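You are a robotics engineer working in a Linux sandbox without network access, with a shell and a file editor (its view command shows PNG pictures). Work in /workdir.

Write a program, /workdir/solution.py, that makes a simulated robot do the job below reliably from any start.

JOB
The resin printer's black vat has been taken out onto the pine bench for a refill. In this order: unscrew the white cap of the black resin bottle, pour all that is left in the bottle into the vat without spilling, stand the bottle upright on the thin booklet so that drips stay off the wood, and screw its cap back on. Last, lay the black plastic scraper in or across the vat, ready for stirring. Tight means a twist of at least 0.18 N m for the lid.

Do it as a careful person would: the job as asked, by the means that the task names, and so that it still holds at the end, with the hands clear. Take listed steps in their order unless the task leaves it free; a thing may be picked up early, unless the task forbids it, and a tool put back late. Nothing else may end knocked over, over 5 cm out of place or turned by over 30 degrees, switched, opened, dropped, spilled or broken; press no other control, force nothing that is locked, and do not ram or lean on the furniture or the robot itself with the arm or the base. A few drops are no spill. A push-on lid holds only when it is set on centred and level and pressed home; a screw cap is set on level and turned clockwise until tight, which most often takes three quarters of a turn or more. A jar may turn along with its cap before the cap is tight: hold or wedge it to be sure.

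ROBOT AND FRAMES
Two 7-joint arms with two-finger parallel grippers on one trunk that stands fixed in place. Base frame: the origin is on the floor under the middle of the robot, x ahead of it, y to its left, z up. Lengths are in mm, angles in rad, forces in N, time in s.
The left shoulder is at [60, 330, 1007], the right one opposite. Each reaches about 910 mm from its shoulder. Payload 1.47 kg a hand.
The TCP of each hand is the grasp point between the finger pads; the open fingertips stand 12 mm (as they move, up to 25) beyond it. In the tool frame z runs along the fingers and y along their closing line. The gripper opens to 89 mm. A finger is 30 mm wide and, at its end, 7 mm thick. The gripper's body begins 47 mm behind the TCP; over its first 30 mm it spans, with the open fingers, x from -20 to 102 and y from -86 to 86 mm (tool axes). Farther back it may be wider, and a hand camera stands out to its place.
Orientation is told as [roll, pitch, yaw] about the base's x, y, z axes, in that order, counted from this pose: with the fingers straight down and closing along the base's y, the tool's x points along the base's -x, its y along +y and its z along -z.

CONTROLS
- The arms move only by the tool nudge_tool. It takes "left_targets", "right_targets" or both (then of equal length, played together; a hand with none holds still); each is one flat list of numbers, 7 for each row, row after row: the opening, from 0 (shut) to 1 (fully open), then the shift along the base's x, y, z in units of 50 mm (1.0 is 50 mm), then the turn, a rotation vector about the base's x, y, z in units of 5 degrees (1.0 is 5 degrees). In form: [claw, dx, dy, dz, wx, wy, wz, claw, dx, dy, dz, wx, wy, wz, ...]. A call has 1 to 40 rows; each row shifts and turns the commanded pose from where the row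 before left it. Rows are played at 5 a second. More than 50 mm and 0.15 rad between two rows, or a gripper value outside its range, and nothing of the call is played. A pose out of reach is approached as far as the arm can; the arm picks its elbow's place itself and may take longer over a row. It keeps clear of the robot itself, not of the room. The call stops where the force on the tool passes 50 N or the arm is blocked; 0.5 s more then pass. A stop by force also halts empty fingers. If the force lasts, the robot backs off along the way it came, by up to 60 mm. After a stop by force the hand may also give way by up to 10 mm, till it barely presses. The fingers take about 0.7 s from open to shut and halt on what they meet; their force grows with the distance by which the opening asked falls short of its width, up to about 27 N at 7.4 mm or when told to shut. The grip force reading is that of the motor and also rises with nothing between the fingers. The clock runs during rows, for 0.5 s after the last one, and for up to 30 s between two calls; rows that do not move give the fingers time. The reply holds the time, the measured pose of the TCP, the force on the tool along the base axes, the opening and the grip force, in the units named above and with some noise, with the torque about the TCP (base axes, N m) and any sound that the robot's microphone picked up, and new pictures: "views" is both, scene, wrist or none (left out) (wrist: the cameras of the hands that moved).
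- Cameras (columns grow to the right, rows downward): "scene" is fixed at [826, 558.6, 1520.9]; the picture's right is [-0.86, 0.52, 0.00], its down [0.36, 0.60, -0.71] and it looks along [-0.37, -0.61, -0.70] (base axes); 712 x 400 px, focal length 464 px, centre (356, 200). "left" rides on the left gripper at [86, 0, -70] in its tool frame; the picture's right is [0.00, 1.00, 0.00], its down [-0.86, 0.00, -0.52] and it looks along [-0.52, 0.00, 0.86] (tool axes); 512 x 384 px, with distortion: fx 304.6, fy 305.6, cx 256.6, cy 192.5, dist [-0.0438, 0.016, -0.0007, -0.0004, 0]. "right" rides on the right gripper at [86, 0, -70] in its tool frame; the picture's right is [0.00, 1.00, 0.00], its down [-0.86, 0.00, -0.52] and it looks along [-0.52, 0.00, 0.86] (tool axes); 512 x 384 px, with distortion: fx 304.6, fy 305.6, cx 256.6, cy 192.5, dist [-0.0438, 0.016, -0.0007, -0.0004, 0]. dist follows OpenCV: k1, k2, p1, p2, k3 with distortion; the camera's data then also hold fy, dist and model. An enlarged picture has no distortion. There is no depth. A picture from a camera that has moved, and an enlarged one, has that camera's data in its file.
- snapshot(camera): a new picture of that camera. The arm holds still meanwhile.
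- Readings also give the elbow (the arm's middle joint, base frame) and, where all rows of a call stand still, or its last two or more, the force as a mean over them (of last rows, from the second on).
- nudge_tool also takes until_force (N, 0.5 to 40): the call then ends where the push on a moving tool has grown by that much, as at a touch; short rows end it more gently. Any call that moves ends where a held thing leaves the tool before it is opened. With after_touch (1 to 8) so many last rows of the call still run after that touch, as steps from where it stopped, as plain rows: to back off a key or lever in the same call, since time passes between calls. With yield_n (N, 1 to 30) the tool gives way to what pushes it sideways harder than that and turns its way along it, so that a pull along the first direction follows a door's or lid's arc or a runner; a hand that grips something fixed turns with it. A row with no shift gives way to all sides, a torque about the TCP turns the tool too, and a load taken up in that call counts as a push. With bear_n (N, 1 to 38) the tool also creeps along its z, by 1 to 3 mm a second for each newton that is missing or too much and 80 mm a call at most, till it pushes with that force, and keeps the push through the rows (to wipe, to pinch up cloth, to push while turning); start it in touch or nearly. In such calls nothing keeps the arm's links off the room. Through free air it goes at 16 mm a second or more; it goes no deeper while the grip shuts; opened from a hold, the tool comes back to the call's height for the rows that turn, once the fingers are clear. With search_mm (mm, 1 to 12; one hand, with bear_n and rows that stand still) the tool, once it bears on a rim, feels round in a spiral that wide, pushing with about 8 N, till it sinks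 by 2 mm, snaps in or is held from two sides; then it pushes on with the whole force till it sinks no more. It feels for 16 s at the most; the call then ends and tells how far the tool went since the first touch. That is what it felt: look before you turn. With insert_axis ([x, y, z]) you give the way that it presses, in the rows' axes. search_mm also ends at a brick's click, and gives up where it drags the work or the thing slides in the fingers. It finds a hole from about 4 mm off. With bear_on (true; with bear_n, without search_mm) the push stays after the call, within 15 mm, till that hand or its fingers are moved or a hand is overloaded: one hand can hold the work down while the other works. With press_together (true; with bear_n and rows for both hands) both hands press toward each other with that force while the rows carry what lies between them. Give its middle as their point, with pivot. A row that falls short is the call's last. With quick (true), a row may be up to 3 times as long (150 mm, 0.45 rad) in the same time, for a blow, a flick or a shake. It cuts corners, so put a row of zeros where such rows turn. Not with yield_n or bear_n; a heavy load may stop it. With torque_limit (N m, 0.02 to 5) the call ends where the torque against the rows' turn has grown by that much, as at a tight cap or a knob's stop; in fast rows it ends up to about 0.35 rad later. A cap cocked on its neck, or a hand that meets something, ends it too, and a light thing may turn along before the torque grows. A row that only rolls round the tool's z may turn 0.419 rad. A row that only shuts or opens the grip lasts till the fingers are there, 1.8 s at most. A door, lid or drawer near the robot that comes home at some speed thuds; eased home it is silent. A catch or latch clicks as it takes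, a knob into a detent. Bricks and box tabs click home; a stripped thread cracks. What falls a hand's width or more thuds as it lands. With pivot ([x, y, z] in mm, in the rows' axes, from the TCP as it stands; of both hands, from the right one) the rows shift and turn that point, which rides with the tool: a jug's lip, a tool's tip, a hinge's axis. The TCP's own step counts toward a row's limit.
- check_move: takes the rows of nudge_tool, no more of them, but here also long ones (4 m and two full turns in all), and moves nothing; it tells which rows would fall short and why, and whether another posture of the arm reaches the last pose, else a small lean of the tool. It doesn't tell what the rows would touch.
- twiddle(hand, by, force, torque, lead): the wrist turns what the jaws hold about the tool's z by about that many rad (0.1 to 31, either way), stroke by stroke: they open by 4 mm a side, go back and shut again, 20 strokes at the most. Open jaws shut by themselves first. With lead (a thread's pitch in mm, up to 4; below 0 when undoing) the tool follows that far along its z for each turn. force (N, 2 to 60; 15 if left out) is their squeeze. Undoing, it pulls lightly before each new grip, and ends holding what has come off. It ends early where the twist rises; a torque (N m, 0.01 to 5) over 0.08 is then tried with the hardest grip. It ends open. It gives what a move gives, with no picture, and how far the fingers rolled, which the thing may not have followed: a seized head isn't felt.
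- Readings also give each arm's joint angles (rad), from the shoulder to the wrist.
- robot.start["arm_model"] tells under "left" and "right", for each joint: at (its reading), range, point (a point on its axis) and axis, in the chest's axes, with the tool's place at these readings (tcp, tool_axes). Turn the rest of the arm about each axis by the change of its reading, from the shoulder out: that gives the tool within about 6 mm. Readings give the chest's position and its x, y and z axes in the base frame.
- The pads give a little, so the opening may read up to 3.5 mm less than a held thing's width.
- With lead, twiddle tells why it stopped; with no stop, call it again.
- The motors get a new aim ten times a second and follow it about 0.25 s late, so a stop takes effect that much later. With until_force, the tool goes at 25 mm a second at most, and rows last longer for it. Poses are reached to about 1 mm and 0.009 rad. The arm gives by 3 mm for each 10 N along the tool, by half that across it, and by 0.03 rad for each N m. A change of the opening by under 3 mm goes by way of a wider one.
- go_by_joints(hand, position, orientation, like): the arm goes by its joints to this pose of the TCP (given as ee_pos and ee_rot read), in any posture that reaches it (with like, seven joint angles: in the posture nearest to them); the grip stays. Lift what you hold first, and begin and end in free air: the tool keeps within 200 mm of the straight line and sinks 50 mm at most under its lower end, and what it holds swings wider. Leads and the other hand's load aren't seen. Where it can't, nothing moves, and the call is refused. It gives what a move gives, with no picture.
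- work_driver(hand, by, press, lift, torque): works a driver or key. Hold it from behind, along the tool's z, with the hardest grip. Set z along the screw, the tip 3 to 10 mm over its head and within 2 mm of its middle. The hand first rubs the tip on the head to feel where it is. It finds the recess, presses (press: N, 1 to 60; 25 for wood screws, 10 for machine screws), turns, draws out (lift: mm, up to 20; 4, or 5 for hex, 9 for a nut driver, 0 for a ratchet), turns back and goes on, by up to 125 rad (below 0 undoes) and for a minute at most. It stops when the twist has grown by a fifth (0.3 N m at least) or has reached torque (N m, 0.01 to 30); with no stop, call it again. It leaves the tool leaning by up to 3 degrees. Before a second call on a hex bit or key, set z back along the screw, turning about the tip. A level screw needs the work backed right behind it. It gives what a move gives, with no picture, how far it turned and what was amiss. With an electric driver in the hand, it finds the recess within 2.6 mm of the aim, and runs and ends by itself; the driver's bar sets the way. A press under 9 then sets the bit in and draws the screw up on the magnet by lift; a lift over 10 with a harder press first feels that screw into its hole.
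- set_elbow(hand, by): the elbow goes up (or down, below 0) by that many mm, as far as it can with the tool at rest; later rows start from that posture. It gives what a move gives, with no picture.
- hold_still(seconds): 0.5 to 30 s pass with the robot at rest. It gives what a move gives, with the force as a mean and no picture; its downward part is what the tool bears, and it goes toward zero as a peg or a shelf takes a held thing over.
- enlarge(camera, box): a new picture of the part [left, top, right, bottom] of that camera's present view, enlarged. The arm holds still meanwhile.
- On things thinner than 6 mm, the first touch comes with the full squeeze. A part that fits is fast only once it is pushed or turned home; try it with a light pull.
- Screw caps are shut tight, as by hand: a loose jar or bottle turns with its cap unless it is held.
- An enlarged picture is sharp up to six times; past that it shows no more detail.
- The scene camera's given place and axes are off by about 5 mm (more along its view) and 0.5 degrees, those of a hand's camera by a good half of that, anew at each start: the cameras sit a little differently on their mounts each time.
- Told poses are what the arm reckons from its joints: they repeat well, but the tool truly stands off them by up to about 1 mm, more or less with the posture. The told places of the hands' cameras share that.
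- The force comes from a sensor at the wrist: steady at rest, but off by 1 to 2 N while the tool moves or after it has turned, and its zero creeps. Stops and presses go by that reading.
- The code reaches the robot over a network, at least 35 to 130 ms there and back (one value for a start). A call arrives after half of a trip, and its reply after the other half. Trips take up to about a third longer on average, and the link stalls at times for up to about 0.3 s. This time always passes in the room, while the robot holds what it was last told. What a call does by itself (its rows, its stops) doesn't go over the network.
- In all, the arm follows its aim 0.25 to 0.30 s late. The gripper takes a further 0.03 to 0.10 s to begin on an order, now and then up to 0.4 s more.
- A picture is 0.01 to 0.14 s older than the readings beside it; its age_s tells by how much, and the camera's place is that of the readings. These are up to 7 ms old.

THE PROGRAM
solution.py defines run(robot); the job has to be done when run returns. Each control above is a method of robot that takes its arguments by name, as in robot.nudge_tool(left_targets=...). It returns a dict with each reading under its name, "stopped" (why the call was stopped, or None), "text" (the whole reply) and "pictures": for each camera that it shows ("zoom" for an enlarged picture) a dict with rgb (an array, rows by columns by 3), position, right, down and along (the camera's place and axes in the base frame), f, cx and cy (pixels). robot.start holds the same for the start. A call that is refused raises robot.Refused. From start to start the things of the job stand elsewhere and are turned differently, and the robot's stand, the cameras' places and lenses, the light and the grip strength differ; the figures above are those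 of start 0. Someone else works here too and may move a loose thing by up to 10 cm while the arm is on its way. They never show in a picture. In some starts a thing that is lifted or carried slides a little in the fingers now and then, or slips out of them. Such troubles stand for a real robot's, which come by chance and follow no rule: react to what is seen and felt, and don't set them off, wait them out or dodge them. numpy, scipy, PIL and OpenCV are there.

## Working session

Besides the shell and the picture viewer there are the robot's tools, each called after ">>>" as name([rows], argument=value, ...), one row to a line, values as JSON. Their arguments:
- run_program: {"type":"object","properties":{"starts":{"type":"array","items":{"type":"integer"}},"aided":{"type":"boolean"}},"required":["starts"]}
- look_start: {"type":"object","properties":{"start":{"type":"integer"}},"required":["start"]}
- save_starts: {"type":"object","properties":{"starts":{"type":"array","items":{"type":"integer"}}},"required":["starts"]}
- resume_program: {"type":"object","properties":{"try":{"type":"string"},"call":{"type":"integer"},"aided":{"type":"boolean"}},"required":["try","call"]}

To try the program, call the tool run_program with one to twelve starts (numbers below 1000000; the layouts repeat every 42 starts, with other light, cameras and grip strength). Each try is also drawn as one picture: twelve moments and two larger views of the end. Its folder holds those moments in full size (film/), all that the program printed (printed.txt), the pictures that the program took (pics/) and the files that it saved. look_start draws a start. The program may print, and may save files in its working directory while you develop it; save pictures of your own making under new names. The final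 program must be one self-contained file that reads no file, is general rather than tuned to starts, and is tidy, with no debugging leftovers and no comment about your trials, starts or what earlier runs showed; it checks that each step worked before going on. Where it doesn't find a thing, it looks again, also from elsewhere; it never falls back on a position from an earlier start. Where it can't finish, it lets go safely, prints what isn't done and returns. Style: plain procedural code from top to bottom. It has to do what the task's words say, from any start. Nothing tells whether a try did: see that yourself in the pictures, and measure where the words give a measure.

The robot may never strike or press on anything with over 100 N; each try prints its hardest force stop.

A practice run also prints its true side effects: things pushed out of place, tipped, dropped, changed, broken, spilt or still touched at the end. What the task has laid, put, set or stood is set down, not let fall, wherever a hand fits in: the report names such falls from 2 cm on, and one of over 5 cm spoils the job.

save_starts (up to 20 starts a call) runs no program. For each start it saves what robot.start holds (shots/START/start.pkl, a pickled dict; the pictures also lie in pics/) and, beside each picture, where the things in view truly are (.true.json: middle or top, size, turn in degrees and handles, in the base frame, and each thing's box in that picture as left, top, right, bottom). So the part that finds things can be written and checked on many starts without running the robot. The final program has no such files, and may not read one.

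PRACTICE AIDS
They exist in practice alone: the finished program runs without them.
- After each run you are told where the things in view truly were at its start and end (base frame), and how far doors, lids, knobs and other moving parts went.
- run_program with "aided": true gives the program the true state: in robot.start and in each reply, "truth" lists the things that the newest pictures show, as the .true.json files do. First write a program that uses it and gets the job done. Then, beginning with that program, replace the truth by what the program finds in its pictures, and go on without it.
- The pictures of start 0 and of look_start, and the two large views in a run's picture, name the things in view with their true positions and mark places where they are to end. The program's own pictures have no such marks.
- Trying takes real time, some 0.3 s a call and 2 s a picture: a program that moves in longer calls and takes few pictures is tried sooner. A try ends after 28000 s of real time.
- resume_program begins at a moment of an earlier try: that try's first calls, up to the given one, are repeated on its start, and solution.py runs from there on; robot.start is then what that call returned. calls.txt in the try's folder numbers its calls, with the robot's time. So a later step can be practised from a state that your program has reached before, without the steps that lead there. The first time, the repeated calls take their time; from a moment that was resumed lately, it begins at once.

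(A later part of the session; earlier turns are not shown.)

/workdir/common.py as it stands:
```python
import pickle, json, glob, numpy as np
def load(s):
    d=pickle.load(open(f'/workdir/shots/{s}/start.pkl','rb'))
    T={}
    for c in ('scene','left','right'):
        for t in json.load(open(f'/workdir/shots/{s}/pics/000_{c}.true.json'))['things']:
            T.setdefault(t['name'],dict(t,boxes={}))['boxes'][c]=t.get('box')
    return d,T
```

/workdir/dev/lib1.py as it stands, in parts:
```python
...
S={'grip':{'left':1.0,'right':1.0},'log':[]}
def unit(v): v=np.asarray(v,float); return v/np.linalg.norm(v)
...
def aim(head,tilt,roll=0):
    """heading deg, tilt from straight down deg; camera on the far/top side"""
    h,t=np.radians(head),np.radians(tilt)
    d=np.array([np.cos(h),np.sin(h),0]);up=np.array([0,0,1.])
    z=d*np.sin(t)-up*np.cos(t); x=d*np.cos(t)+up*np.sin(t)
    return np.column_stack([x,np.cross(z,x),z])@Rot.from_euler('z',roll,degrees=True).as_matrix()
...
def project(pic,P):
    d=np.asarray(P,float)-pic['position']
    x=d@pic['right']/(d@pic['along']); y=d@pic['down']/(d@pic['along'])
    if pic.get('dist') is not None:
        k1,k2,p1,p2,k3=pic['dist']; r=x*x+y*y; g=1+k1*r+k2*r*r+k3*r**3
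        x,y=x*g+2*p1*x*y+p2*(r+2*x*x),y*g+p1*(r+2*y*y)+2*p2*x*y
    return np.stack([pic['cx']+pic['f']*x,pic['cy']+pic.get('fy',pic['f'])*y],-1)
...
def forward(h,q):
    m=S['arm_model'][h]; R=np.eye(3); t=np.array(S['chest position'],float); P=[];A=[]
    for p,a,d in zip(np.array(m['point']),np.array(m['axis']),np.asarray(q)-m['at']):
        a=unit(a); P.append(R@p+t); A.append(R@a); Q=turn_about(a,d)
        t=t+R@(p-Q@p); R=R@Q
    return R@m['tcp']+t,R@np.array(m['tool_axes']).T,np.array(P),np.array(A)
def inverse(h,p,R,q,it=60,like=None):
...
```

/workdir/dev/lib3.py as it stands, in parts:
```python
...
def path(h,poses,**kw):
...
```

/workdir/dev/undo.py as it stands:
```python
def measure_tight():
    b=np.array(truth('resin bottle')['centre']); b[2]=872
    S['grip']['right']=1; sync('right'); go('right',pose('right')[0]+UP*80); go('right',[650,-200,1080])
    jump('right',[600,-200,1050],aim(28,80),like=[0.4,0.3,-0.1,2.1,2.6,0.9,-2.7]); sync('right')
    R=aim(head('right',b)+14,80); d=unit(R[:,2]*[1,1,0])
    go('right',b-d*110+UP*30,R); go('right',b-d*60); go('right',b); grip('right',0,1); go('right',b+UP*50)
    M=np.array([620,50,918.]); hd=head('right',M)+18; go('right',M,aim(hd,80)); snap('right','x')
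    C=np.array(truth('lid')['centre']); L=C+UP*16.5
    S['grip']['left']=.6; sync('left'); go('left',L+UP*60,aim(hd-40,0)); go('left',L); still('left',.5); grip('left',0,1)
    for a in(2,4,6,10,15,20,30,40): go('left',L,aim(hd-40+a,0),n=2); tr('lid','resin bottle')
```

>>> resume_program(try="runs/008_start23", call=192, aided=true)

```text
start 23: the program ran to its end; ended at 412 s after 55 calls; force stops 0; side effects: resin bottle is still touched; resin bottle/cap is still touched; picture: runs/009_start23/film.png
truly, at the start (base frame, mm): resin bottle middle [764.0, 184.0, 859.0], turned -147.0 degrees; resin vat middle [620.0, 50.0, 795.0], turned 90.0 degrees; booklet middle [865.0, -215.0, 782.0], turned 121.0 degrees; plastic scraper middle [842.0, -20.0, 786.0], turned -120.0 degrees
truly, at the end (base frame, mm): resin bottle middle [620.0, 50.0, 910.0], turned -169.0 degrees; resin vat middle [620.0, 50.0, 795.0], turned 90.0 degrees; booklet middle [869.0, -215.0, 782.0], turned 118.0 degrees; plastic scraper middle [842.0, -20.0, 786.0], turned -120.0 degrees; lid middle [620.0, 50.0, 985.0], turned -144.0 degrees; wash and cure station mode dial middle [939.0, 150.0, 844.0], turned to -0.0 degrees (shut 0.0, open 70.0); wash and cure station door middle [951.0, 52.0, 1127.0], turned to 0.0 degrees (shut 0.0, open 110.0); wash and cure station power switch middle [945.0, -60.0, 826.0], turned to -7.0 degrees (shut -7.0, open 7.0); plywood card middle [737.0, 372.0, 806.0], turned 1.0 degrees; plywood card middle [740.0, 373.0, 802.0], turned 1.0 degrees; plywood card middle [740.0, 373.0, 798.0], turned -1.0 degrees; plywood card middle [737.0, 372.0, 790.0], turned -1.0 degrees; plywood card middle [738.0, 371.0, 786.0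], turned 0.0 degrees; plywood card middle [740.0, 374.0, 794.0], turned 0.0 degrees; plywood card middle [740.0, 372.0, 782.0], turned 1.0 degrees
truly, parts that move: wash and cure station power switch turns from -7 (shut) to 7 (open) degrees: -7 at the start, -7 to -7 on the way, -7 at the end; wash and cure station start button slides from 0 (shut) to 3 (open) mm: -0 at the start, -0 to -0 on the way, -0 at the end; wash and cure station door turns from 0 (shut) to 110 (open) degrees: 0 at the start, 0 to 0 on the way, 0 at the end; tile case front clasp turns from 0 (shut) to 60 (open) degrees: -0 at the start, -0 to -0 on the way, -0 at the end; wash and cure station mode dial turns from 0 (shut) to 70 (open) degrees: -0 at the start, -0 to -0 on the way, -0 at the end
 T [-0.04, 0.07, 0.04] w 88.4 
t388.7 r [ 861.4 -211.4  872.7] e [-0.6 -0.4  0.7] [-0.1  0.  -0.1] F [-0.3, -0.2, 0.1] T [0.01, 0.0, 0.02] w 88.4 
t390.1 r [ 861.3 -210.7  872.2] F [-0.3, -0.1, 0.2] T [-0.01, 0.04, 0.02] w 69.9 
      > stops so far: 1
t391.4 r [ 861.1 -210.5  922.6] e [-0.9  0.5  0.6] [-0.1  0.1 -0.1] F [0.0, -0.2, -0.4] T [-0.01, 0.04, 0.04] w 69.9 
t395.6 r [620.5  50.4 918.9] e [0.5 0.4 0.9] [-0.  -0.  -0.1] F [0.2, -0.1, -0.5] T [-0.04, 0.02, 0.04] w 69.9 
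t399.9 l [ 620.7   49.9 1062.5] e [-0.3 -0.1  1. ] [0.1 0.1 0. ] F [-0.4, 0.1, 0.3] T [0.0, -0.07, -0.01] w 53.1 
t401.1 l [ 621.1   50.2 1002. ] e [0.1 0.2 0.5] [ 0.1  0.2 -0. ] F [0.2, 0.0, 0.1] T [0.01, 0.0, -0.01] w 53.1 
t402.2 l [ 621.    50.1 1001.9] F [0.1, -0.1, 0.3] T [0.03, 0.0, -0.01] w 53.1 
      > stops so far: 1
t403.6 l [ 621.    50.2 1001.9] F [0.0, 0.0, 0.5] T [0.03, -0.01, -0.02] w 35.7 
      > stops so far: 1
t404.6 l [ 620.8   50.3 1001.8] e [-0.2  0.3  0.3] [ 0.1  0.2 -0.8] F [-0.5, 0.1, -0.2] T [0.04, -0.06, -0.26] w 35.7 
      # bottle [620.0, 51.0, 910.0] -169.0 0 | lid [620.0, 50.0, 984.0] 178.0 0
t405.6 l [ 620.7   50.4 1001.8] e [-0.3  0.4  0.3] [ 0.1  0.2 -0.4] F [-0.3, -0.3, -0.1] T [0.07, 0.0, -0.22] w 35.7 
      # bottle [620.0, 51.0, 910.0] -169.0 0 | lid [620.0, 50.0, 984.0] 180.0 0
t406.6 l [ 620.8   50.1 1001.8] e [-0.2  0.1  0.3] [ 0.2  0.2 -0.4] F [-0.7, 0.5, 0.0] T [0.03, -0.07, -0.22] w 35.7 
      # bottle [620.0, 50.0, 910.0] -169.0 0 | lid [620.0, 50.0, 984.0] -178.0 0
t407.6 l [ 620.9   50.3 1002. ] e [-0.1  0.3  0.5] [ 0.2  0.1 -0.5] F [-1.0, 0.4, 0.1] T [0.03, 0.06, -0.16] w 35.7 
      # bottle [620.0, 50.0, 910.0] -169.0 0 | lid [620.0, 50.0, 984.0] -174.0 0
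t408.6 l [ 621.1   50.5 1001.9] e [0.1 0.5 0.4] [ 0.   0.2 -0.2] F [-0.2, -0.6, 0.4] T [0.08, -0.06, -0.09] w 35.7 
      # bottle [620.0, 50.0, 910.0] -169.0 0 | lid [620.0, 50.0, 984.0] -169.0 0
t409.6 l [ 621.3   50.4 1002. ] e [0.3 0.4 0.5] [-0.   0.3  0. ] F [0.1, -0.3, 0.1] T [0.06, -0.02, -0.03] w 35.7 
      # bottle [620.0, 50.0, 910.0] -169.0 0 | lid [620.0, 50.0, 984.0] -164.0 0
t410.6 l [ 621.3   49.8 1002. ] e [ 0.3 -0.2  0.5] [ 0.   0.1 -0.2] F [-0.5, 0.6, 0.5] T [0.08, -0.07, -0.02] w 35.7 
      # bottle [620.0, 50.0, 909.0] -169.0 0 | lid [620.0, 49.0, 984.0] -154.0 0
t411.6 l [ 621.3   50.5 1002.3] e [0.3 0.5 0.8] [ 0.   0.3 -0.3] F [-0.4, 0.4, 0.4] T [0.05, -0.02, -0.04] w 35.7 
      # bottle [620.0, 50.0, 910.0] -169.0 0 | lid [620.0, 50.0, 985.0] -144.0 0
```

```bash
cd /workdir/runs/009_start23; grep -v 'w 4[78]' printed.txt | grep ' e \|#\|==='| cut -c1-260 | head -28
```

```text
===== 18 0.15
t319.5 r [ 862.9 -217.2  959.2] e [ 0.8 -0.1 17.6] [ 0.2 -0.9 -0.2] F [-3.1, -0.1, 15.3] T [-0.07, 0.29, -0.02] w 35.1 
t321.7 r [ 863.8 -217.4  959.8] e [ 2.2 -3.6 18.2] [-0.7 -1.2 38.7] F [-0.2, -0.2, 0.8] T [-0.02, 0.06, 0.0] w 35.1 stopped in row 5 (right hand): the torque grew by the amount asked; the commanded pose is now the measured one
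      # bottle [866.0, -217.0, 863.0] -21.0 0 | lid [865.0, -217.0, 938.0] -35.0 1
t323.1 r [ 862.  -217.   959.9] e [ 0.4 -0.9  0.3] [ 0.2 -0.5 -0.2] F [0.4, -0.5, 2.3] T [-0.1, -0.14, -0.01] w 35.1 
===== 18 0.22
t329.9 r [ 863.  -217.1  958.2] e [ 0.9  0.  16.6] [ 0.4 -1.  -0.3] F [-2.7, 0.2, 14.9] T [0.04, 0.21, 0.01] w 35.1 
t335.0 r [ 863.4 -216.3  958. ] e [ 1.8 -2.5 16.4] [-0.4 -1.4  0.1] F [0.1, -2.5, 15.4] T [-0.29, 0.08, 0.09] w 35.1 
      # bottle [866.0, -217.0, 863.0] -78.0 0 | lid [865.0, -217.0, 937.0] -92.0 1
t336.4 r [ 861.9 -214.8  958.8] e [ 0.3 -1.  -0.8] [-0.1 -0.4 -0. ] F [0.2, -0.6, 0.4] T [0.02, -0.07, 0.02] w 35.1 
===== 32 0.22
t343.5 r [ 864.  -216.3  958.5] e [ 1.9  0.8 30.9] [ 1.  -2.1 -0. ] F [-4.9, 0.7, 26.0] T [0.12, 0.11, 0.0] w 35.1 
t344.9 r [ 865.6 -214.4  958.7] e [ 4.  -0.6 31.1] [-0.3 -2.8 47.1] F [-0.5, 0.4, 1.1] T [-0.02, 0.01, -0.04] w 35.1 stopped in row 3 (right hand): the torque grew by the amount asked; the commanded pose is now the measured one
      # bottle [868.0, -213.0, 863.0] -87.0 1 | lid [869.0, -213.0, 938.0] -102.0 1
t346.4 r [ 861.6 -217.5  959.5] e [-0.2 -0.9 -0.1] [ 0.2 -0.5 -0.2] F [1.1, 0.2, 2.1] T [0.09, -0.19, 0.01] w 35.1 
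===== 32 0.3
t353.1 r [ 863.7 -215.8  957.4] e [ 1.6  1.3 29.8] [ 0.4 -1.8 -0.2] F [-4.6, 1.2, 26.1] T [0.13, 0.3, 0.01] w 35.1 
t358.2 r [ 864.6 -214.4  956.4] e [ 3.  -0.6 28.8] [-0.5 -1.8  0.3] F [-0.9, -2.2, 27.8] T [-0.16, 0.13, 0.18] w 35.1 
      # bottle [862.0, -215.0, 862.0] -142.0 0 | lid [862.0, -214.0, 937.0] -157.0 0
t359.8 r [ 861.  -215.1  957.3] e [-0.6 -1.3 -2.3] [ 0.   0.1 -0.2] F [0.0, 0.0, 0.1] T [0.06, 0.01, -0.02] w 35.1 
===== 32 0.4
t367.2 r [ 864.9 -215.3  958.1] e [ 2.8  1.8 30.5] [ 0.7 -1.6  0.1] F [-0.6, 0.2, 1.8] T [-0.02, 0.05, -0.01] w 35.7 stopped in row 7 (right hand): the arm was blocked; the commanded pose is now the measured one
t370.6 r [ 865.2 -212.1  957.5] e [ 3.6  1.7 29.9] [-1.  -1.8  0.2] F [0.3, 0.0, 3.3] T [0.08, -0.02, 0.03] w 35.7 
      # bottle [864.0, -210.0, 863.0] 161.0 2 | lid [864.0, -212.0, 938.0] 146.0 2
t372.0 r [ 864.4 -212.6  988.8] e [ 2.8  1.2 29.2] [-0.9 -1.6  0.2] F [0.0, -0.1, -0.3] T [0.04, 0.04, -0.02] w 35.7 
t377.3 r [ 864.8 -215.6 1068.5] e [-0.4  0.3 -0.8] [0. 0. 0.] F [0.0, -0.2, 0.1] T [0.04, 0.0, 0.02] w 88.4 
t380.1 r [ 649.2 -199.7 1079.8] e [-0.8  0.3 -0.2] [0.2 0.1 0. ] F [0.0, 0.1, 0.1] T [0.0, 0.01, -0.01] w 88.4 
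t386.1 r [ 759.9 -253.4  903.1] e [-0.4 -0.4  1.1] [-0.1 -0.   0. ] F [-0.1, -0.2, 0.4] T [-0.01, 0.05, 0.05] w 88.4 
```

```bash
cd /workdir
cat > /tmp/c.py <<'E'
import sys,re; sys.path[:0]=['/workdir/dev','/workdir']
from lib1 import *
from scipy.optimize import nnls
np.set_printoptions(suppress=True,precision=2,linewidth=200)
S.update(pickle.load(open('/workdir/runs/003_start23/log.pkl','rb'))[0])
A=[];b=[]
for r in('008','009'):
    log={round(l['time'],1):l for l in pickle.load(open(f'/workdir/runs/{r}_start23/log.pkl','rb')) if 'right_elbow' in l}
    for line in open(f'/workdir/runs/{r}_start23/printed.txt'):
        m=re.match(r't([\d.]+) r \[.*?\] e \[(.*?)\] \[(.*?)\]',line)
        if not m or 'stopped' in line: continue
        l=log[float(m[1])]
        if l['right_wrist_force'][2]<8: continue
        e=np.r_[np.fromstring(m[2],sep=' ')/1000,np.radians(np.fromstring(m[3],sep=' '))]
        c,C,P,Ax=forward('right',l['right_joint angles']); J=np.vstack([np.cross(Ax,c-P).T/1000,Ax.T])
        tau=J.T@np.r_[l['right_wrist_force'],l['right_torque']]
        w=np.array([1,1,1,.15,.15,.15])[:,None]
        A.append(w*J*tau); b.append(w[:,0]*e)
x,res=nnls(np.vstack(A),np.concatenate(b)); print('compliance mrad/Nm',x*1000,'rms',(np.vstack(A)@x-np.concatenate(b)).reshape(-1,6).std(0)*1000, tau)
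def spheres(h,q):
    c,C,P,A=forward(h,q); fa=unit(A[4]*np.sign(A[4]@(P[4]-P[3])))
    s=[(c-C[:,2]*d,42) for d in(165,205,245)]+[(P[5],52),(P[5]-A[5]*45,50),(P[5]-A[5]*45-fa*60,45),(P[5]-A[5]*25-fa*120,48)]+[(P[5]-fa*d,50) for d in(180,240,300,345)]
    s+=[(P[3],62),(P[3]-A[3]*55,55)]+[(P[2]+(P[1]-P[2])*t,65) for t in(.25,.5,.75,1)]
    return s
ims=[]
from common import load
for f in('003_start23/s_b','003_start23/s_side','005_start23/s1','005_start23/s0'):
    p=pickle.load(open(f'/workdir/runs/{f}.pkl','rb')); im=p['rgb'][...,::-1].copy()
    for h in('left','right'):
        for c,r in spheres(h,p['state'][h+'_joint angles']):
            d=(c-p['position'])@p['along']
            if d>50: cv2.circle(im,tuple(int(a) for a in project(p,c)),int(r*p['f']/d),(0,0,255),1)
    ims.append(im[:,:520])
cv2.imwrite('/tmp/a.png',np.vstack([np.hstack(ims[:2]),np.hstack(ims[2:])]))
E
python3 /tmp/c.py
```

```text
compliance mrad/Nm [ 0.38  1.56  1.03  0.62  0.    0.8  59.37] rms [0.66 0.87 1.07 0.66 0.8  0.67] [ -1.49 -19.51 -10.32 -10.72  -1.05  -5.4   -0.26]
```

View /tmp/a.png

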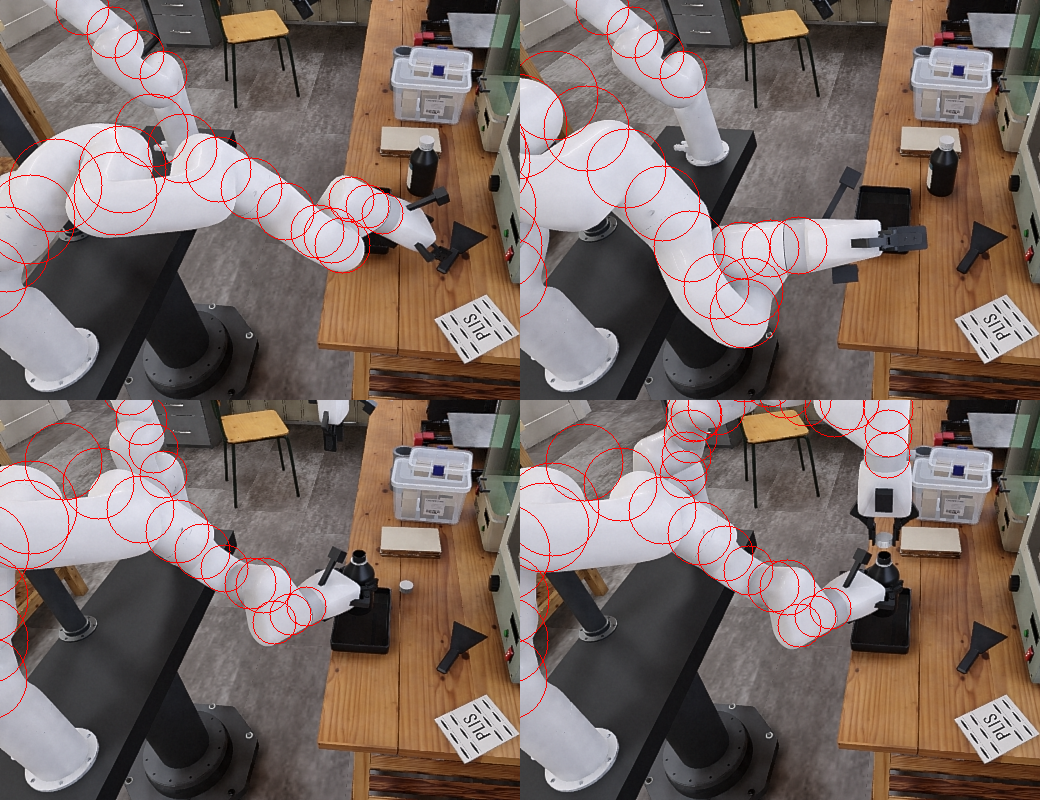

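```bash
cd /workdir; cat > /tmp/plan.py <<'E'
import sys,re,itertools; sys.path[:0]=['/workdir/dev','/workdir']
from lib1 import *
from common import load
np.set_printoptions(suppress=True,precision=1,linewidth=200)
SH={'left':np.array([60,330,1007.]),'right':np.array([60,-330,1007.])}
def block(x,y,z,step=25): return np.array(list(itertools.product(*[np.linspace(a,b,int(abs(b-a)/step)+2) for a,b in(x,y,z)])))
def tip(w): return np.interp(w,[0,36,60,75,89],[25,23.5,20,16.5,12])
def hand_points(w):
    t=tip(w); h=w/2
    side=np.vstack([block((-15,15),(h,h+7),(t-40,t)),block((-8,8),(h+7,h+15),(t-50,t-10)),block((-8,8),(h+20,h+48),(t-90,t-70))])
    return np.vstack([side,side*[1,-1,1],block((-26,26),(-52,52),(-90,-47)),block((-38,38),(-52,52),(-150,-110)),block((-58,-35),(-22,22),(-120,-84)),block((72,107),(-15,15),(-102,-68))])
def arm_spheres(h,q):
    c,C,P,A=forward(h,q); fa=A[4]*np.sign(A[4]@(P[4]-P[3]))
    s=[(c-C[:,2]*d,42) for d in(165,205,245)]+[(P[5],52),(P[5]-A[5]*45,50),(P[5]-A[5]*45-fa*60,45),(P[5]-A[5]*25-fa*120,48)]+[(P[5]-fa*d,50) for d in(180,240,300,345)]
    return np.array([a for a,b in s]),np.array([b for a,b in s])
def Rz(a): return Rot.from_euler('z',a,degrees=True).as_matrix()
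def gap(P,obs):
    g=np.full(len(P),999.)
    for x,y,yaw,hx,hy,r,top in obs:
        L=abs((P-[x,y,0])@Rz(yaw))
        d=np.hypot(np.maximum(L[:,0]-hx,0),np.maximum(L[:,1]-hy,0))-r
        g=np.minimum(g,np.hypot(np.maximum(d,0),np.maximum(P[:,2]-top,0)))
    return g
def stretch(h,p,R):
    v=SH[h]-p+247*R[:,2]; a=v@R[:,2]; return np.hypot(a,np.sqrt(v@v-a*a)-76)
def ok(h,p,R,HP,obs):
    if stretch(h,p,R)>643: return None
    if gap(p+HP@R.T,obs).min()<6: return None
    s=1 if h=='right' else -1; hd=np.arctan2(*(p-SH[h])[1::-1]); y=R[:,1]; yaw=(np.arctan2(y[0],-y[1])-hd+np.pi)%(2*np.pi)-np.pi
    like=[s*hd,.7,0,1.3,0,.9,-s*yaw]
    q,e=inverse(h,p,R,like,like=like)
    if e>.003 or abs(q[6])>2.8: return None
    c,r=arm_spheres(h,q)
    return q if (gap(c,obs+[TB])-r).min()>12 else None
def grasps(modes):
    G=[]
    for th,phi in itertools.product((0,15,30,40,50,58),(0,6,-6,12,-12)):
        for hd,x0,w in modes:
            if w>60 and phi: continue
            R=Rz(hd)@Rot.from_euler('x',phi,degrees=True).as_matrix()@aim(0,th)
            p=np.array([x0,0,1.5+abs(np.sin(np.radians(phi)))*(w/2+7)])-R@[-15*(th>0),0,tip(w)]
            G.append((th+3*abs(phi)+abs(x0-40)/5+(w>60)*40,th,phi,hd,x0,w,p,R))
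    return sorted(G,key=lambda g:g[0])
A=[(hd,x0,40) for hd in(0,180) for x0 in(22,42,62)]; B=[(90,43.5,86),(-90,43.5,86)]
off={2:(-50,0),3:(-50,-50),13:(-50,-50),20:(-50,-50),27:(-50,-50),21:(-50,50),10:(50,-50),28:(50,50),1:(0,50),9:(0,50),22:(0,50),16:(0,-50),26:(0,-50),19:(0,-50),18:(-50,0),12:(-50,50),4:(0,50),24:(50,0),29:(-50,0)}
HP={w:hand_points(w) for w in(40,86)}
for s in range(30):
    d,T=load(s); S.update(d); dx,dy=off.get(s,(0,0))
    P=lambda n:(*T[n]['centre'][:2],T[n]['yaw'])
    TB=(1050+dx,728+dy,0,500,1000,0,780)
    fixed=[(1140+dx,60+dy,0,200,165,0,1400),(939+dx,150+dy,0,12,22,0,866),(737+dx,372+dy,0,88,60,0,808),(795+dx,575+dy,0,125,92,0,980),(*P('resin vat'),100,68,0,810)]
    v=P('resin vat'); walls=[(*(np.array([v[0],v[1],0])+Rz(v[2])@[a,b,0])[:2],v[2],hx,hy,0,810) for a,b,hx,hy in((97,0,3,68),(-97,0,3,68),(0,65,100,3),(0,-65,100,3))]
    sc=P('plastic scraper'); o=np.array([sc[0],sc[1],780.]); Rs=Rz(sc[2]); out=[]
    for name,bot,modes,place in(('startA',P('resin bottle'),A,0),('startB',P('resin bottle'),B,0),('endA',P('booklet'),A,0),('direct',P('booklet'),A+B,1)):
        bo=[(*bot,0,0,37,945)]; res='-'
        for g in grasps(modes):
            for h in('right','left'):
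                if ok(h,o+Rs@g[6],Rs@g[7],HP[g[5]],fixed+bo) is None: continue
                if place and not any(ok(h,np.array([v[0],v[1],784])+Rz(v[2]+a)@g[6],Rz(v[2]+a)@g[7],HP[g[5]],fixed[:-1]+walls+bo) is not None for a in(0,180,15,-15,165,195)): continue
                res=f'{h[0]} th{g[1]} ph{g[2]} hd{g[3]} x{g[4]}'; break
            if res!='-': break
        out.append(f'{name}: {res:24}')
    print(f'{s:2}',' '.join(out),flush=True)
E
python3 /tmp/plan.py
```

```text
 0 startA: l th40 ph0 hd0 x22       startB: r th30 ph0 hd90 x43.5    endA: l th40 ph0 hd0 x22       direct: l th40 ph0 hd0 x22      
 1 startA: r th30 ph0 hd0 x22       startB: -                        endA: r th30 ph0 hd0 x22       direct: r th30 ph0 hd0 x22      
 2 startA: r th15 ph0 hd180 x42     startB: l th30 ph0 hd90 x43.5    endA: r th15 ph0 hd180 x42     direct: r th15 ph0 hd180 x42    
 3 startA: r th15 ph0 hd180 x42     startB: r th15 ph0 hd90 x43.5    endA: r th15 ph0 hd180 x42     direct: r th15 ph0 hd180 x42    
 4 startA: r th30 ph0 hd0 x42       startB: -                        endA: r th30 ph0 hd0 x42       direct: r th30 ph0 hd0 x42      
 5 startA: -                        startB: r th40 ph0 hd90 x43.5    endA: -                        direct: -                       
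 6 startA: r th58 ph0 hd0 x22       startB: -                        endA: -                        direct: -                       
 7 startA: r th30 ph0 hd180 x42     startB: r th30 ph0 hd-90 x43.5   endA: r th30 ph0 hd180 x42     direct: r th30 ph0 hd180 x42    
 8 startA: r th15 ph0 hd180 x62     startB: -                        endA: r th15 ph0 hd180 x62     direct: r th15 ph0 hd180 x62    
 9 startA: r th50 ph0 hd0 x22       startB: -                        endA: r th50 ph0 hd0 x22       direct: r th50 ph0 hd0 x22      
10 startA: r th58 ph0 hd0 x22       startB: -                        endA: r th58 ph0 hd0 x22       direct: -                       
11 startA: -                        startB: r th50 ph0 hd-90 x43.5   endA: -                        direct: -                       
12 startA: r th40 ph-6 hd0 x22      startB: l th30 ph0 hd-90 x43.5   endA: -                        direct: -                       
13 startA: r th30 ph0 hd0 x42       startB: -                        endA: r th30 ph0 hd0 x42       direct: r th30 ph0 hd0 x42      
14 startA: -                        startB: r th40 ph0 hd-90 x43.5   endA: -                        direct: -                       
15 startA: -                        startB: r th50 ph0 hd90 x43.5    endA: -                        direct: -                       
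16 startA: r th0 ph0 hd180 x62      startB: -                        endA: r th0 ph0 hd180 x62      direct: r th0 ph0 hd180 x62     
17 startA: l th15 ph0 hd180 x62     startB: r th30 ph0 hd-90 x43.5   endA: l th15 ph0 hd180 x62     direct: l th15 ph0 hd180 x62    
18 startA: r th50 ph-12 hd0 x22     startB: l th40 ph0 hd-90 x43.5   endA: -                        direct: -                       
19 startA: r th30 ph0 hd0 x42       startB: -                        endA: r th30 ph0 hd0 x42       direct: r th30 ph0 hd0 x42      
20 startA: r th30 ph0 hd0 x42       startB: -                        endA: r th30 ph0 hd0 x42       direct: r th30 ph0 hd0 x42      
21 startA: r th0 ph0 hd0 x42        startB: -                        endA: r th0 ph0 hd0 x42        direct: r th0 ph0 hd0 x42       
22 startA: r th0 ph0 hd0 x42        startB: r th0 ph0 hd90 x43.5     endA: r th0 ph0 hd0 x42        direct: r th0 ph0 hd0 x42       
23 startA: r th30 ph0 hd180 x62     startB: r th50 ph0 hd90 x43.5    endA: r th30 ph0 hd180 x62     direct: r th30 ph0 hd180 x62    
24 startA: r th40 ph0 hd180 x42     startB: -                        endA: r th30 ph-6 hd180 x62    direct: r th30 ph-6 hd180 x62   
25 startA: l th40 ph0 hd0 x22       startB: -                        endA: l th40 ph0 hd0 x22       direct: l th40 ph0 hd0 x22      
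26 startA: -                        startB: r th30 ph0 hd90 x43.5    endA: -                        direct: -                       
27 startA: r th15 ph0 hd0 x42       startB: r th30 ph0 hd90 x43.5    endA: r th15 ph0 hd0 x42       direct: r th15 ph0 hd0 x42      
28 startA: r th40 ph0 hd180 x42     startB: l th40 ph0 hd90 x43.5    endA: r th40 ph0 hd180 x42     direct: r th40 ph0 hd180 x42    
29 startA: r th30 ph0 hd0 x42       startB: -                        endA: r th30 ph0 hd0 x42       direct: r th30 ph0 hd0 x42      
```

```bash
cd /workdir && ls && ls dev runs && wc -l dev/* /tmp/plan.py
```

```text
common.py
dev
pics
runs
shots
solution.py
start0
dev:
e1.py
e2.py
e3.py
e4.py
e5.py
e6.py
kin.py
lib0.py
lib1.py
lib2.py
lib3.py
mont.py
undo.py

runs:
003_start23
004_start23
005_start23
006_start23
007_start23
008_start23
009_start23
   29 dev/e1.py
   34 dev/e2.py
   32 dev/e3.py
   23 dev/e4.py
   16 dev/e5.py
   18 dev/e6.py
   20 dev/kin.py
   54 dev/lib0.py
   74 dev/lib1.py
   28 dev/lib2.py
   15 dev/lib3.py
   11 dev/mont.py
   10 dev/undo.py
   63 /tmp/plan.py
  427 total
```

```bash
cd /workdir && cat dev/lib0.py dev/kin.py dev/lib2.py dev/lib3.py common.py
```

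```text
import pickle
import numpy as np, cv2
from scipy.spatial.transform import Rotation as Rot
R0=np.diag([-1.,1.,-1.])
S={'grip':{'left':1.0,'right':1.0},'log':[]}
def unit(v): v=np.asarray(v,float); return v/np.linalg.norm(v)
def note(r):
    for k,v in r.items():
        if k!='pictures': S[k]=v
    S['log'].append({k:v for k,v in r.items() if k!='pictures'})
    return r
def pose(h): return np.array(S[h+'_ee_pos'],float), Rot.from_euler('xyz',S[h+'_ee_rot']).as_matrix()@R0
def euler(R): return [float(a) for a in Rot.from_matrix(R@R0).as_euler('xyz')]
def aim(head,tilt,roll=0):
    """heading deg, tilt from straight down deg; camera on the far/top side"""
    h,t=np.radians(head),np.radians(tilt)
    d=np.array([np.cos(h),np.sin(h),0]);up=np.array([0,0,1.])
    z=d*np.sin(t)-up*np.cos(t); x=d*np.cos(t)+up*np.sin(t)
    return np.column_stack([x,np.cross(z,x),z])@Rot.from_euler('z',roll,degrees=True).as_matrix()
def rows_to(h,p=None,R=None,grip=None,step=30,turn=0.12,rest=0):
    p0,Ra=pose(h)
    if grip is not None: S['grip'][h]=grip
    d=np.zeros(3) if p is None else np.asarray(p,float)-p0
    w=np.zeros(3) if R is None else Rot.from_matrix(R@Ra.T).as_rotvec()
    n=int(min(40-rest,max(1,np.ceil(np.linalg.norm(d)/step),np.ceil(np.linalg.norm(w)/turn))))
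    return [float(a) for a in [S['grip'][h],*(d/n/50),*(np.degrees(w)/n/5)]*n+[S['grip'][h],0,0,0,0,0,0]*rest]
def move(h,p=None,R=None,grip=None,step=30,turn=0.12,rest=0,**kw):
    r=note(S['robot'].nudge_tool(**{h+'_targets':rows_to(h,p,R,grip,step,turn,rest)},**kw))
    show(h,p,R); return r
def show(h,p=None,R=None):
    q,Q=pose(h)
    print(f"t{S['time']:.1f}",h[0],q,'err',None if p is None else np.round(q-p,1),None if R is None else np.round(np.degrees(Rot.from_matrix(Q@R.T).magnitude()),1),'F',S[h+'_wrist_force'],'T',S[h+'_torque'],'w',S[h+'_gripper_width'],S[h+'_grip_force'],'q',np.round(S[h+'_joint angles'],2).tolist(),S['stopped'] or '')
def jump(h,p,R,like=None):
    kw={} if like is None else {'like':[float(a) for a in like]}
    r=note(S['robot'].go_by_joints(hand=h,position=[float(a) for a in p],orientation=euler(R),**kw)); show(h,p,R); return r
def keep(name,pic):
    pic=dict(pic); pic['state']={k:v for k,v in S.items() if k not in('robot','log')}
    pickle.dump(pic,open(name+'.pkl','wb')); return pic
def snap(c,name): return keep(name,note(S['robot'].snapshot(camera=c))['pictures'][c])
def zoom(c,box,name): return keep(name,note(S['robot'].enlarge(camera=c,box=[int(b) for b in box]))['pictures']['zoom'])
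def project(pic,P):
    d=np.asarray(P,float)-pic['position']
    x=d@pic['right']/(d@pic['along']); y=d@pic['down']/(d@pic['along'])
    if pic.get('dist') is not None:
        k1,k2,p1,p2,k3=pic['dist']; r=x*x+y*y; g=1+k1*r+k2*r*r+k3*r**3
        x,y=x*g+2*p1*x*y+p2*(r+2*x*x),y*g+p1*(r+2*y*y)+2*p2*x*y
    return np.stack([pic['cx']+pic['f']*x,pic['cy']+pic.get('fy',pic['f'])*y],-1)
def truth(name):
    return [t for t in S['truth'] if t['name']==name][0]
def begin(robot):
    S['robot']=robot; note(robot.start)
    np.set_printoptions(suppress=True,precision=2,linewidth=200)
    for h in('left','right'): S['grip'][h]=0.0 if S.get(h+'_grip_force',0)>10 else min(1,S.get(h+'_gripper_width',88.8)/88.8)
def end(): pickle.dump(S['log'],open('log.pkl','wb'))
def turn_about(a,t):
    K=np.array([[0,-a[2],a[1]],[a[2],0,-a[0]],[-a[1],a[0],0]])
    return np.eye(3)+np.sin(t)*K+(1-np.cos(t))*K@K
def forward(h,q):
    m=S['arm_model'][h]; R=np.eye(3); t=np.array(S['chest position'],float); P=[];A=[]
    for p,a,d in zip(np.array(m['point']),np.array(m['axis']),np.asarray(q)-m['at']):
        a=unit(a); P.append(R@p+t); A.append(R@a); Q=turn_about(a,d)
        t=t+R@(p-Q@p); R=R@Q
    return R@m['tcp']+t,R@np.array(m['tool_axes']).T,np.array(P),np.array(A)
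def inverse(h,p,R,q,it=60,like=None):
    q=np.array(q,float); lo,hi=np.array(S['arm_model'][h]['range']).T
    for i in range(it):
        c,C,P,A=forward(h,q)
        e=np.r_[(p-c)/300,Rot.from_matrix(R@C.T).as_rotvec()]
        if np.linalg.norm(e)<1e-3 and (like is None or i>20): break
        J=np.vstack([np.cross(A,c-P).T/300,A.T]); Ji=J.T@np.linalg.inv(J@J.T+0.002*np.eye(6))
        d=Ji@e
        if like is not None and i<20: d+=0.3*(np.eye(7)-Ji@J)@(np.asarray(like)-q)
        q=np.clip(q+d*min(1,0.4/max(1e-9,abs(d).max())),lo+.03,hi-.03)
    return q,np.linalg.norm(e)
UP=np.array([0,0,1.])
SH={'left':np.array([60,330,1007.]),'right':np.array([60,-330,1007.])}
def head(h,p): return np.degrees(np.arctan2(p[1]-SH[h][1],p[0]-SH[h][0]))
def tr(*names):
    for t in S['truth']:
        if t['name'] in names: print('      #',t['name'],t['centre'],t['yaw'],t['tilt'])
def grip(h,g,rest=0):
    S['grip'][h]=g
    r=note(S['robot'].nudge_tool(**{h+'_targets':[g,0,0,0,0,0,0]*(1+rest)})); show(h); extra(r)
def extra(r):
    for l in r['text'].split('\n'):
        if not l.startswith(('left_','right_','chest','time','left joints','right joints')): print('      >',l)
def swing(h,ang,about,dz=0,n=None,**kw):
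    p,R=pose(h); n=n or int(np.ceil(abs(ang)/6))
    r=note(S['robot'].nudge_tool(**{h+'_targets':[S['grip'][h],0,0,dz/n/50,0,0,ang/n/5]*n},pivot=[float(a) for a in np.asarray(about)-p],**kw)); show(h); extra(r); return r
def still(h,t=1):
    r=note(S['robot'].hold_still(seconds=t)); show(h); extra(r)
def zs(P,half,name):
    sc=S['sc']; u,v=project(sc,P); w=half*1.78
    u=np.clip(u,w,712-w); v=np.clip(v,half,400-half)
    return zoom('scene',[u-w,v-half,u+w,v+half],name)
def rel(h,d,n=1,**kw):
    r=note(S['robot'].nudge_tool(**{h+'_targets':[S['grip'][h],*[float(a)/n/50 for a in d],0,0,0]*n},**kw)); show(h); return r
def tr(*names):
    print('      #',' | '.join(f"{t['name'][-6:]} {t['centre']} {t['yaw']} {t['tilt']}" for t in S['truth'] if t['name'] in names))
def show(h,p=None,R=None):
    q,Q=pose(h)
    print(f"t{S['time']:.1f}",h[0],q,'F',S[h+'_wrist_force'],'T',S[h+'_torque'],'w',S[h+'_gripper_width'],(S['stopped'] or '')[:70])
CMD={}
def sync(h): CMD[h]=pose(h)
def path(h,poses,**kw):
    p,R=CMD[h]; rows=[]
    for q,Q in poses:
        rows+=[S['grip'][h],*((q-p)/50),*(np.degrees(Rot.from_matrix(Q@R.T).as_rotvec())/5)]; p,R=q,Q
    r=note(S['robot'].nudge_tool(**{h+'_targets':[float(a) for a in rows]},**kw)); CMD[h]=(p,R)
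    q,Q=pose(h)
    print(f"t{S['time']:.1f}",h[0],q,'e',np.round(q-p,1),np.round(np.degrees(Rot.from_matrix(Q@R.T).as_rotvec()),1),'F',S[h+'_wrist_force'],'T',S[h+'_torque'],'w',S[h+'_gripper_width'],(S['stopped'] or ''))
    if 'heard' in r: print('   heard',r['heard'])
    return r
def go(h,q=None,Q=None,n=None,rest=0,**kw):
    p,R=CMD[h]; q=p if q is None else np.asarray(q,float); Q=R if Q is None else Q
    w=Rot.from_matrix(Q@R.T).as_rotvec(); n=n or int(max(1,np.ceil(np.linalg.norm(q-p)/20),np.ceil(np.linalg.norm(w)/.1)))
    return path(h,[(p+(q-p)*t,Rot.from_rotvec(w*t).as_matrix()@R) for t in np.minimum(1,np.arange(1,n+1+rest)/n)],**kw)
import pickle, json, glob, numpy as np
def load(s):
    d=pickle.load(open(f'/workdir/shots/{s}/start.pkl','rb'))
    T={}
    for c in ('scene','left','right'):
        for t in json.load(open(f'/workdir/shots/{s}/pics/000_{c}.true.json'))['things']:
            T.setdefault(t['name'],dict(t,boxes={}))['boxes'][c]=t.get('box')
    return d,T
```

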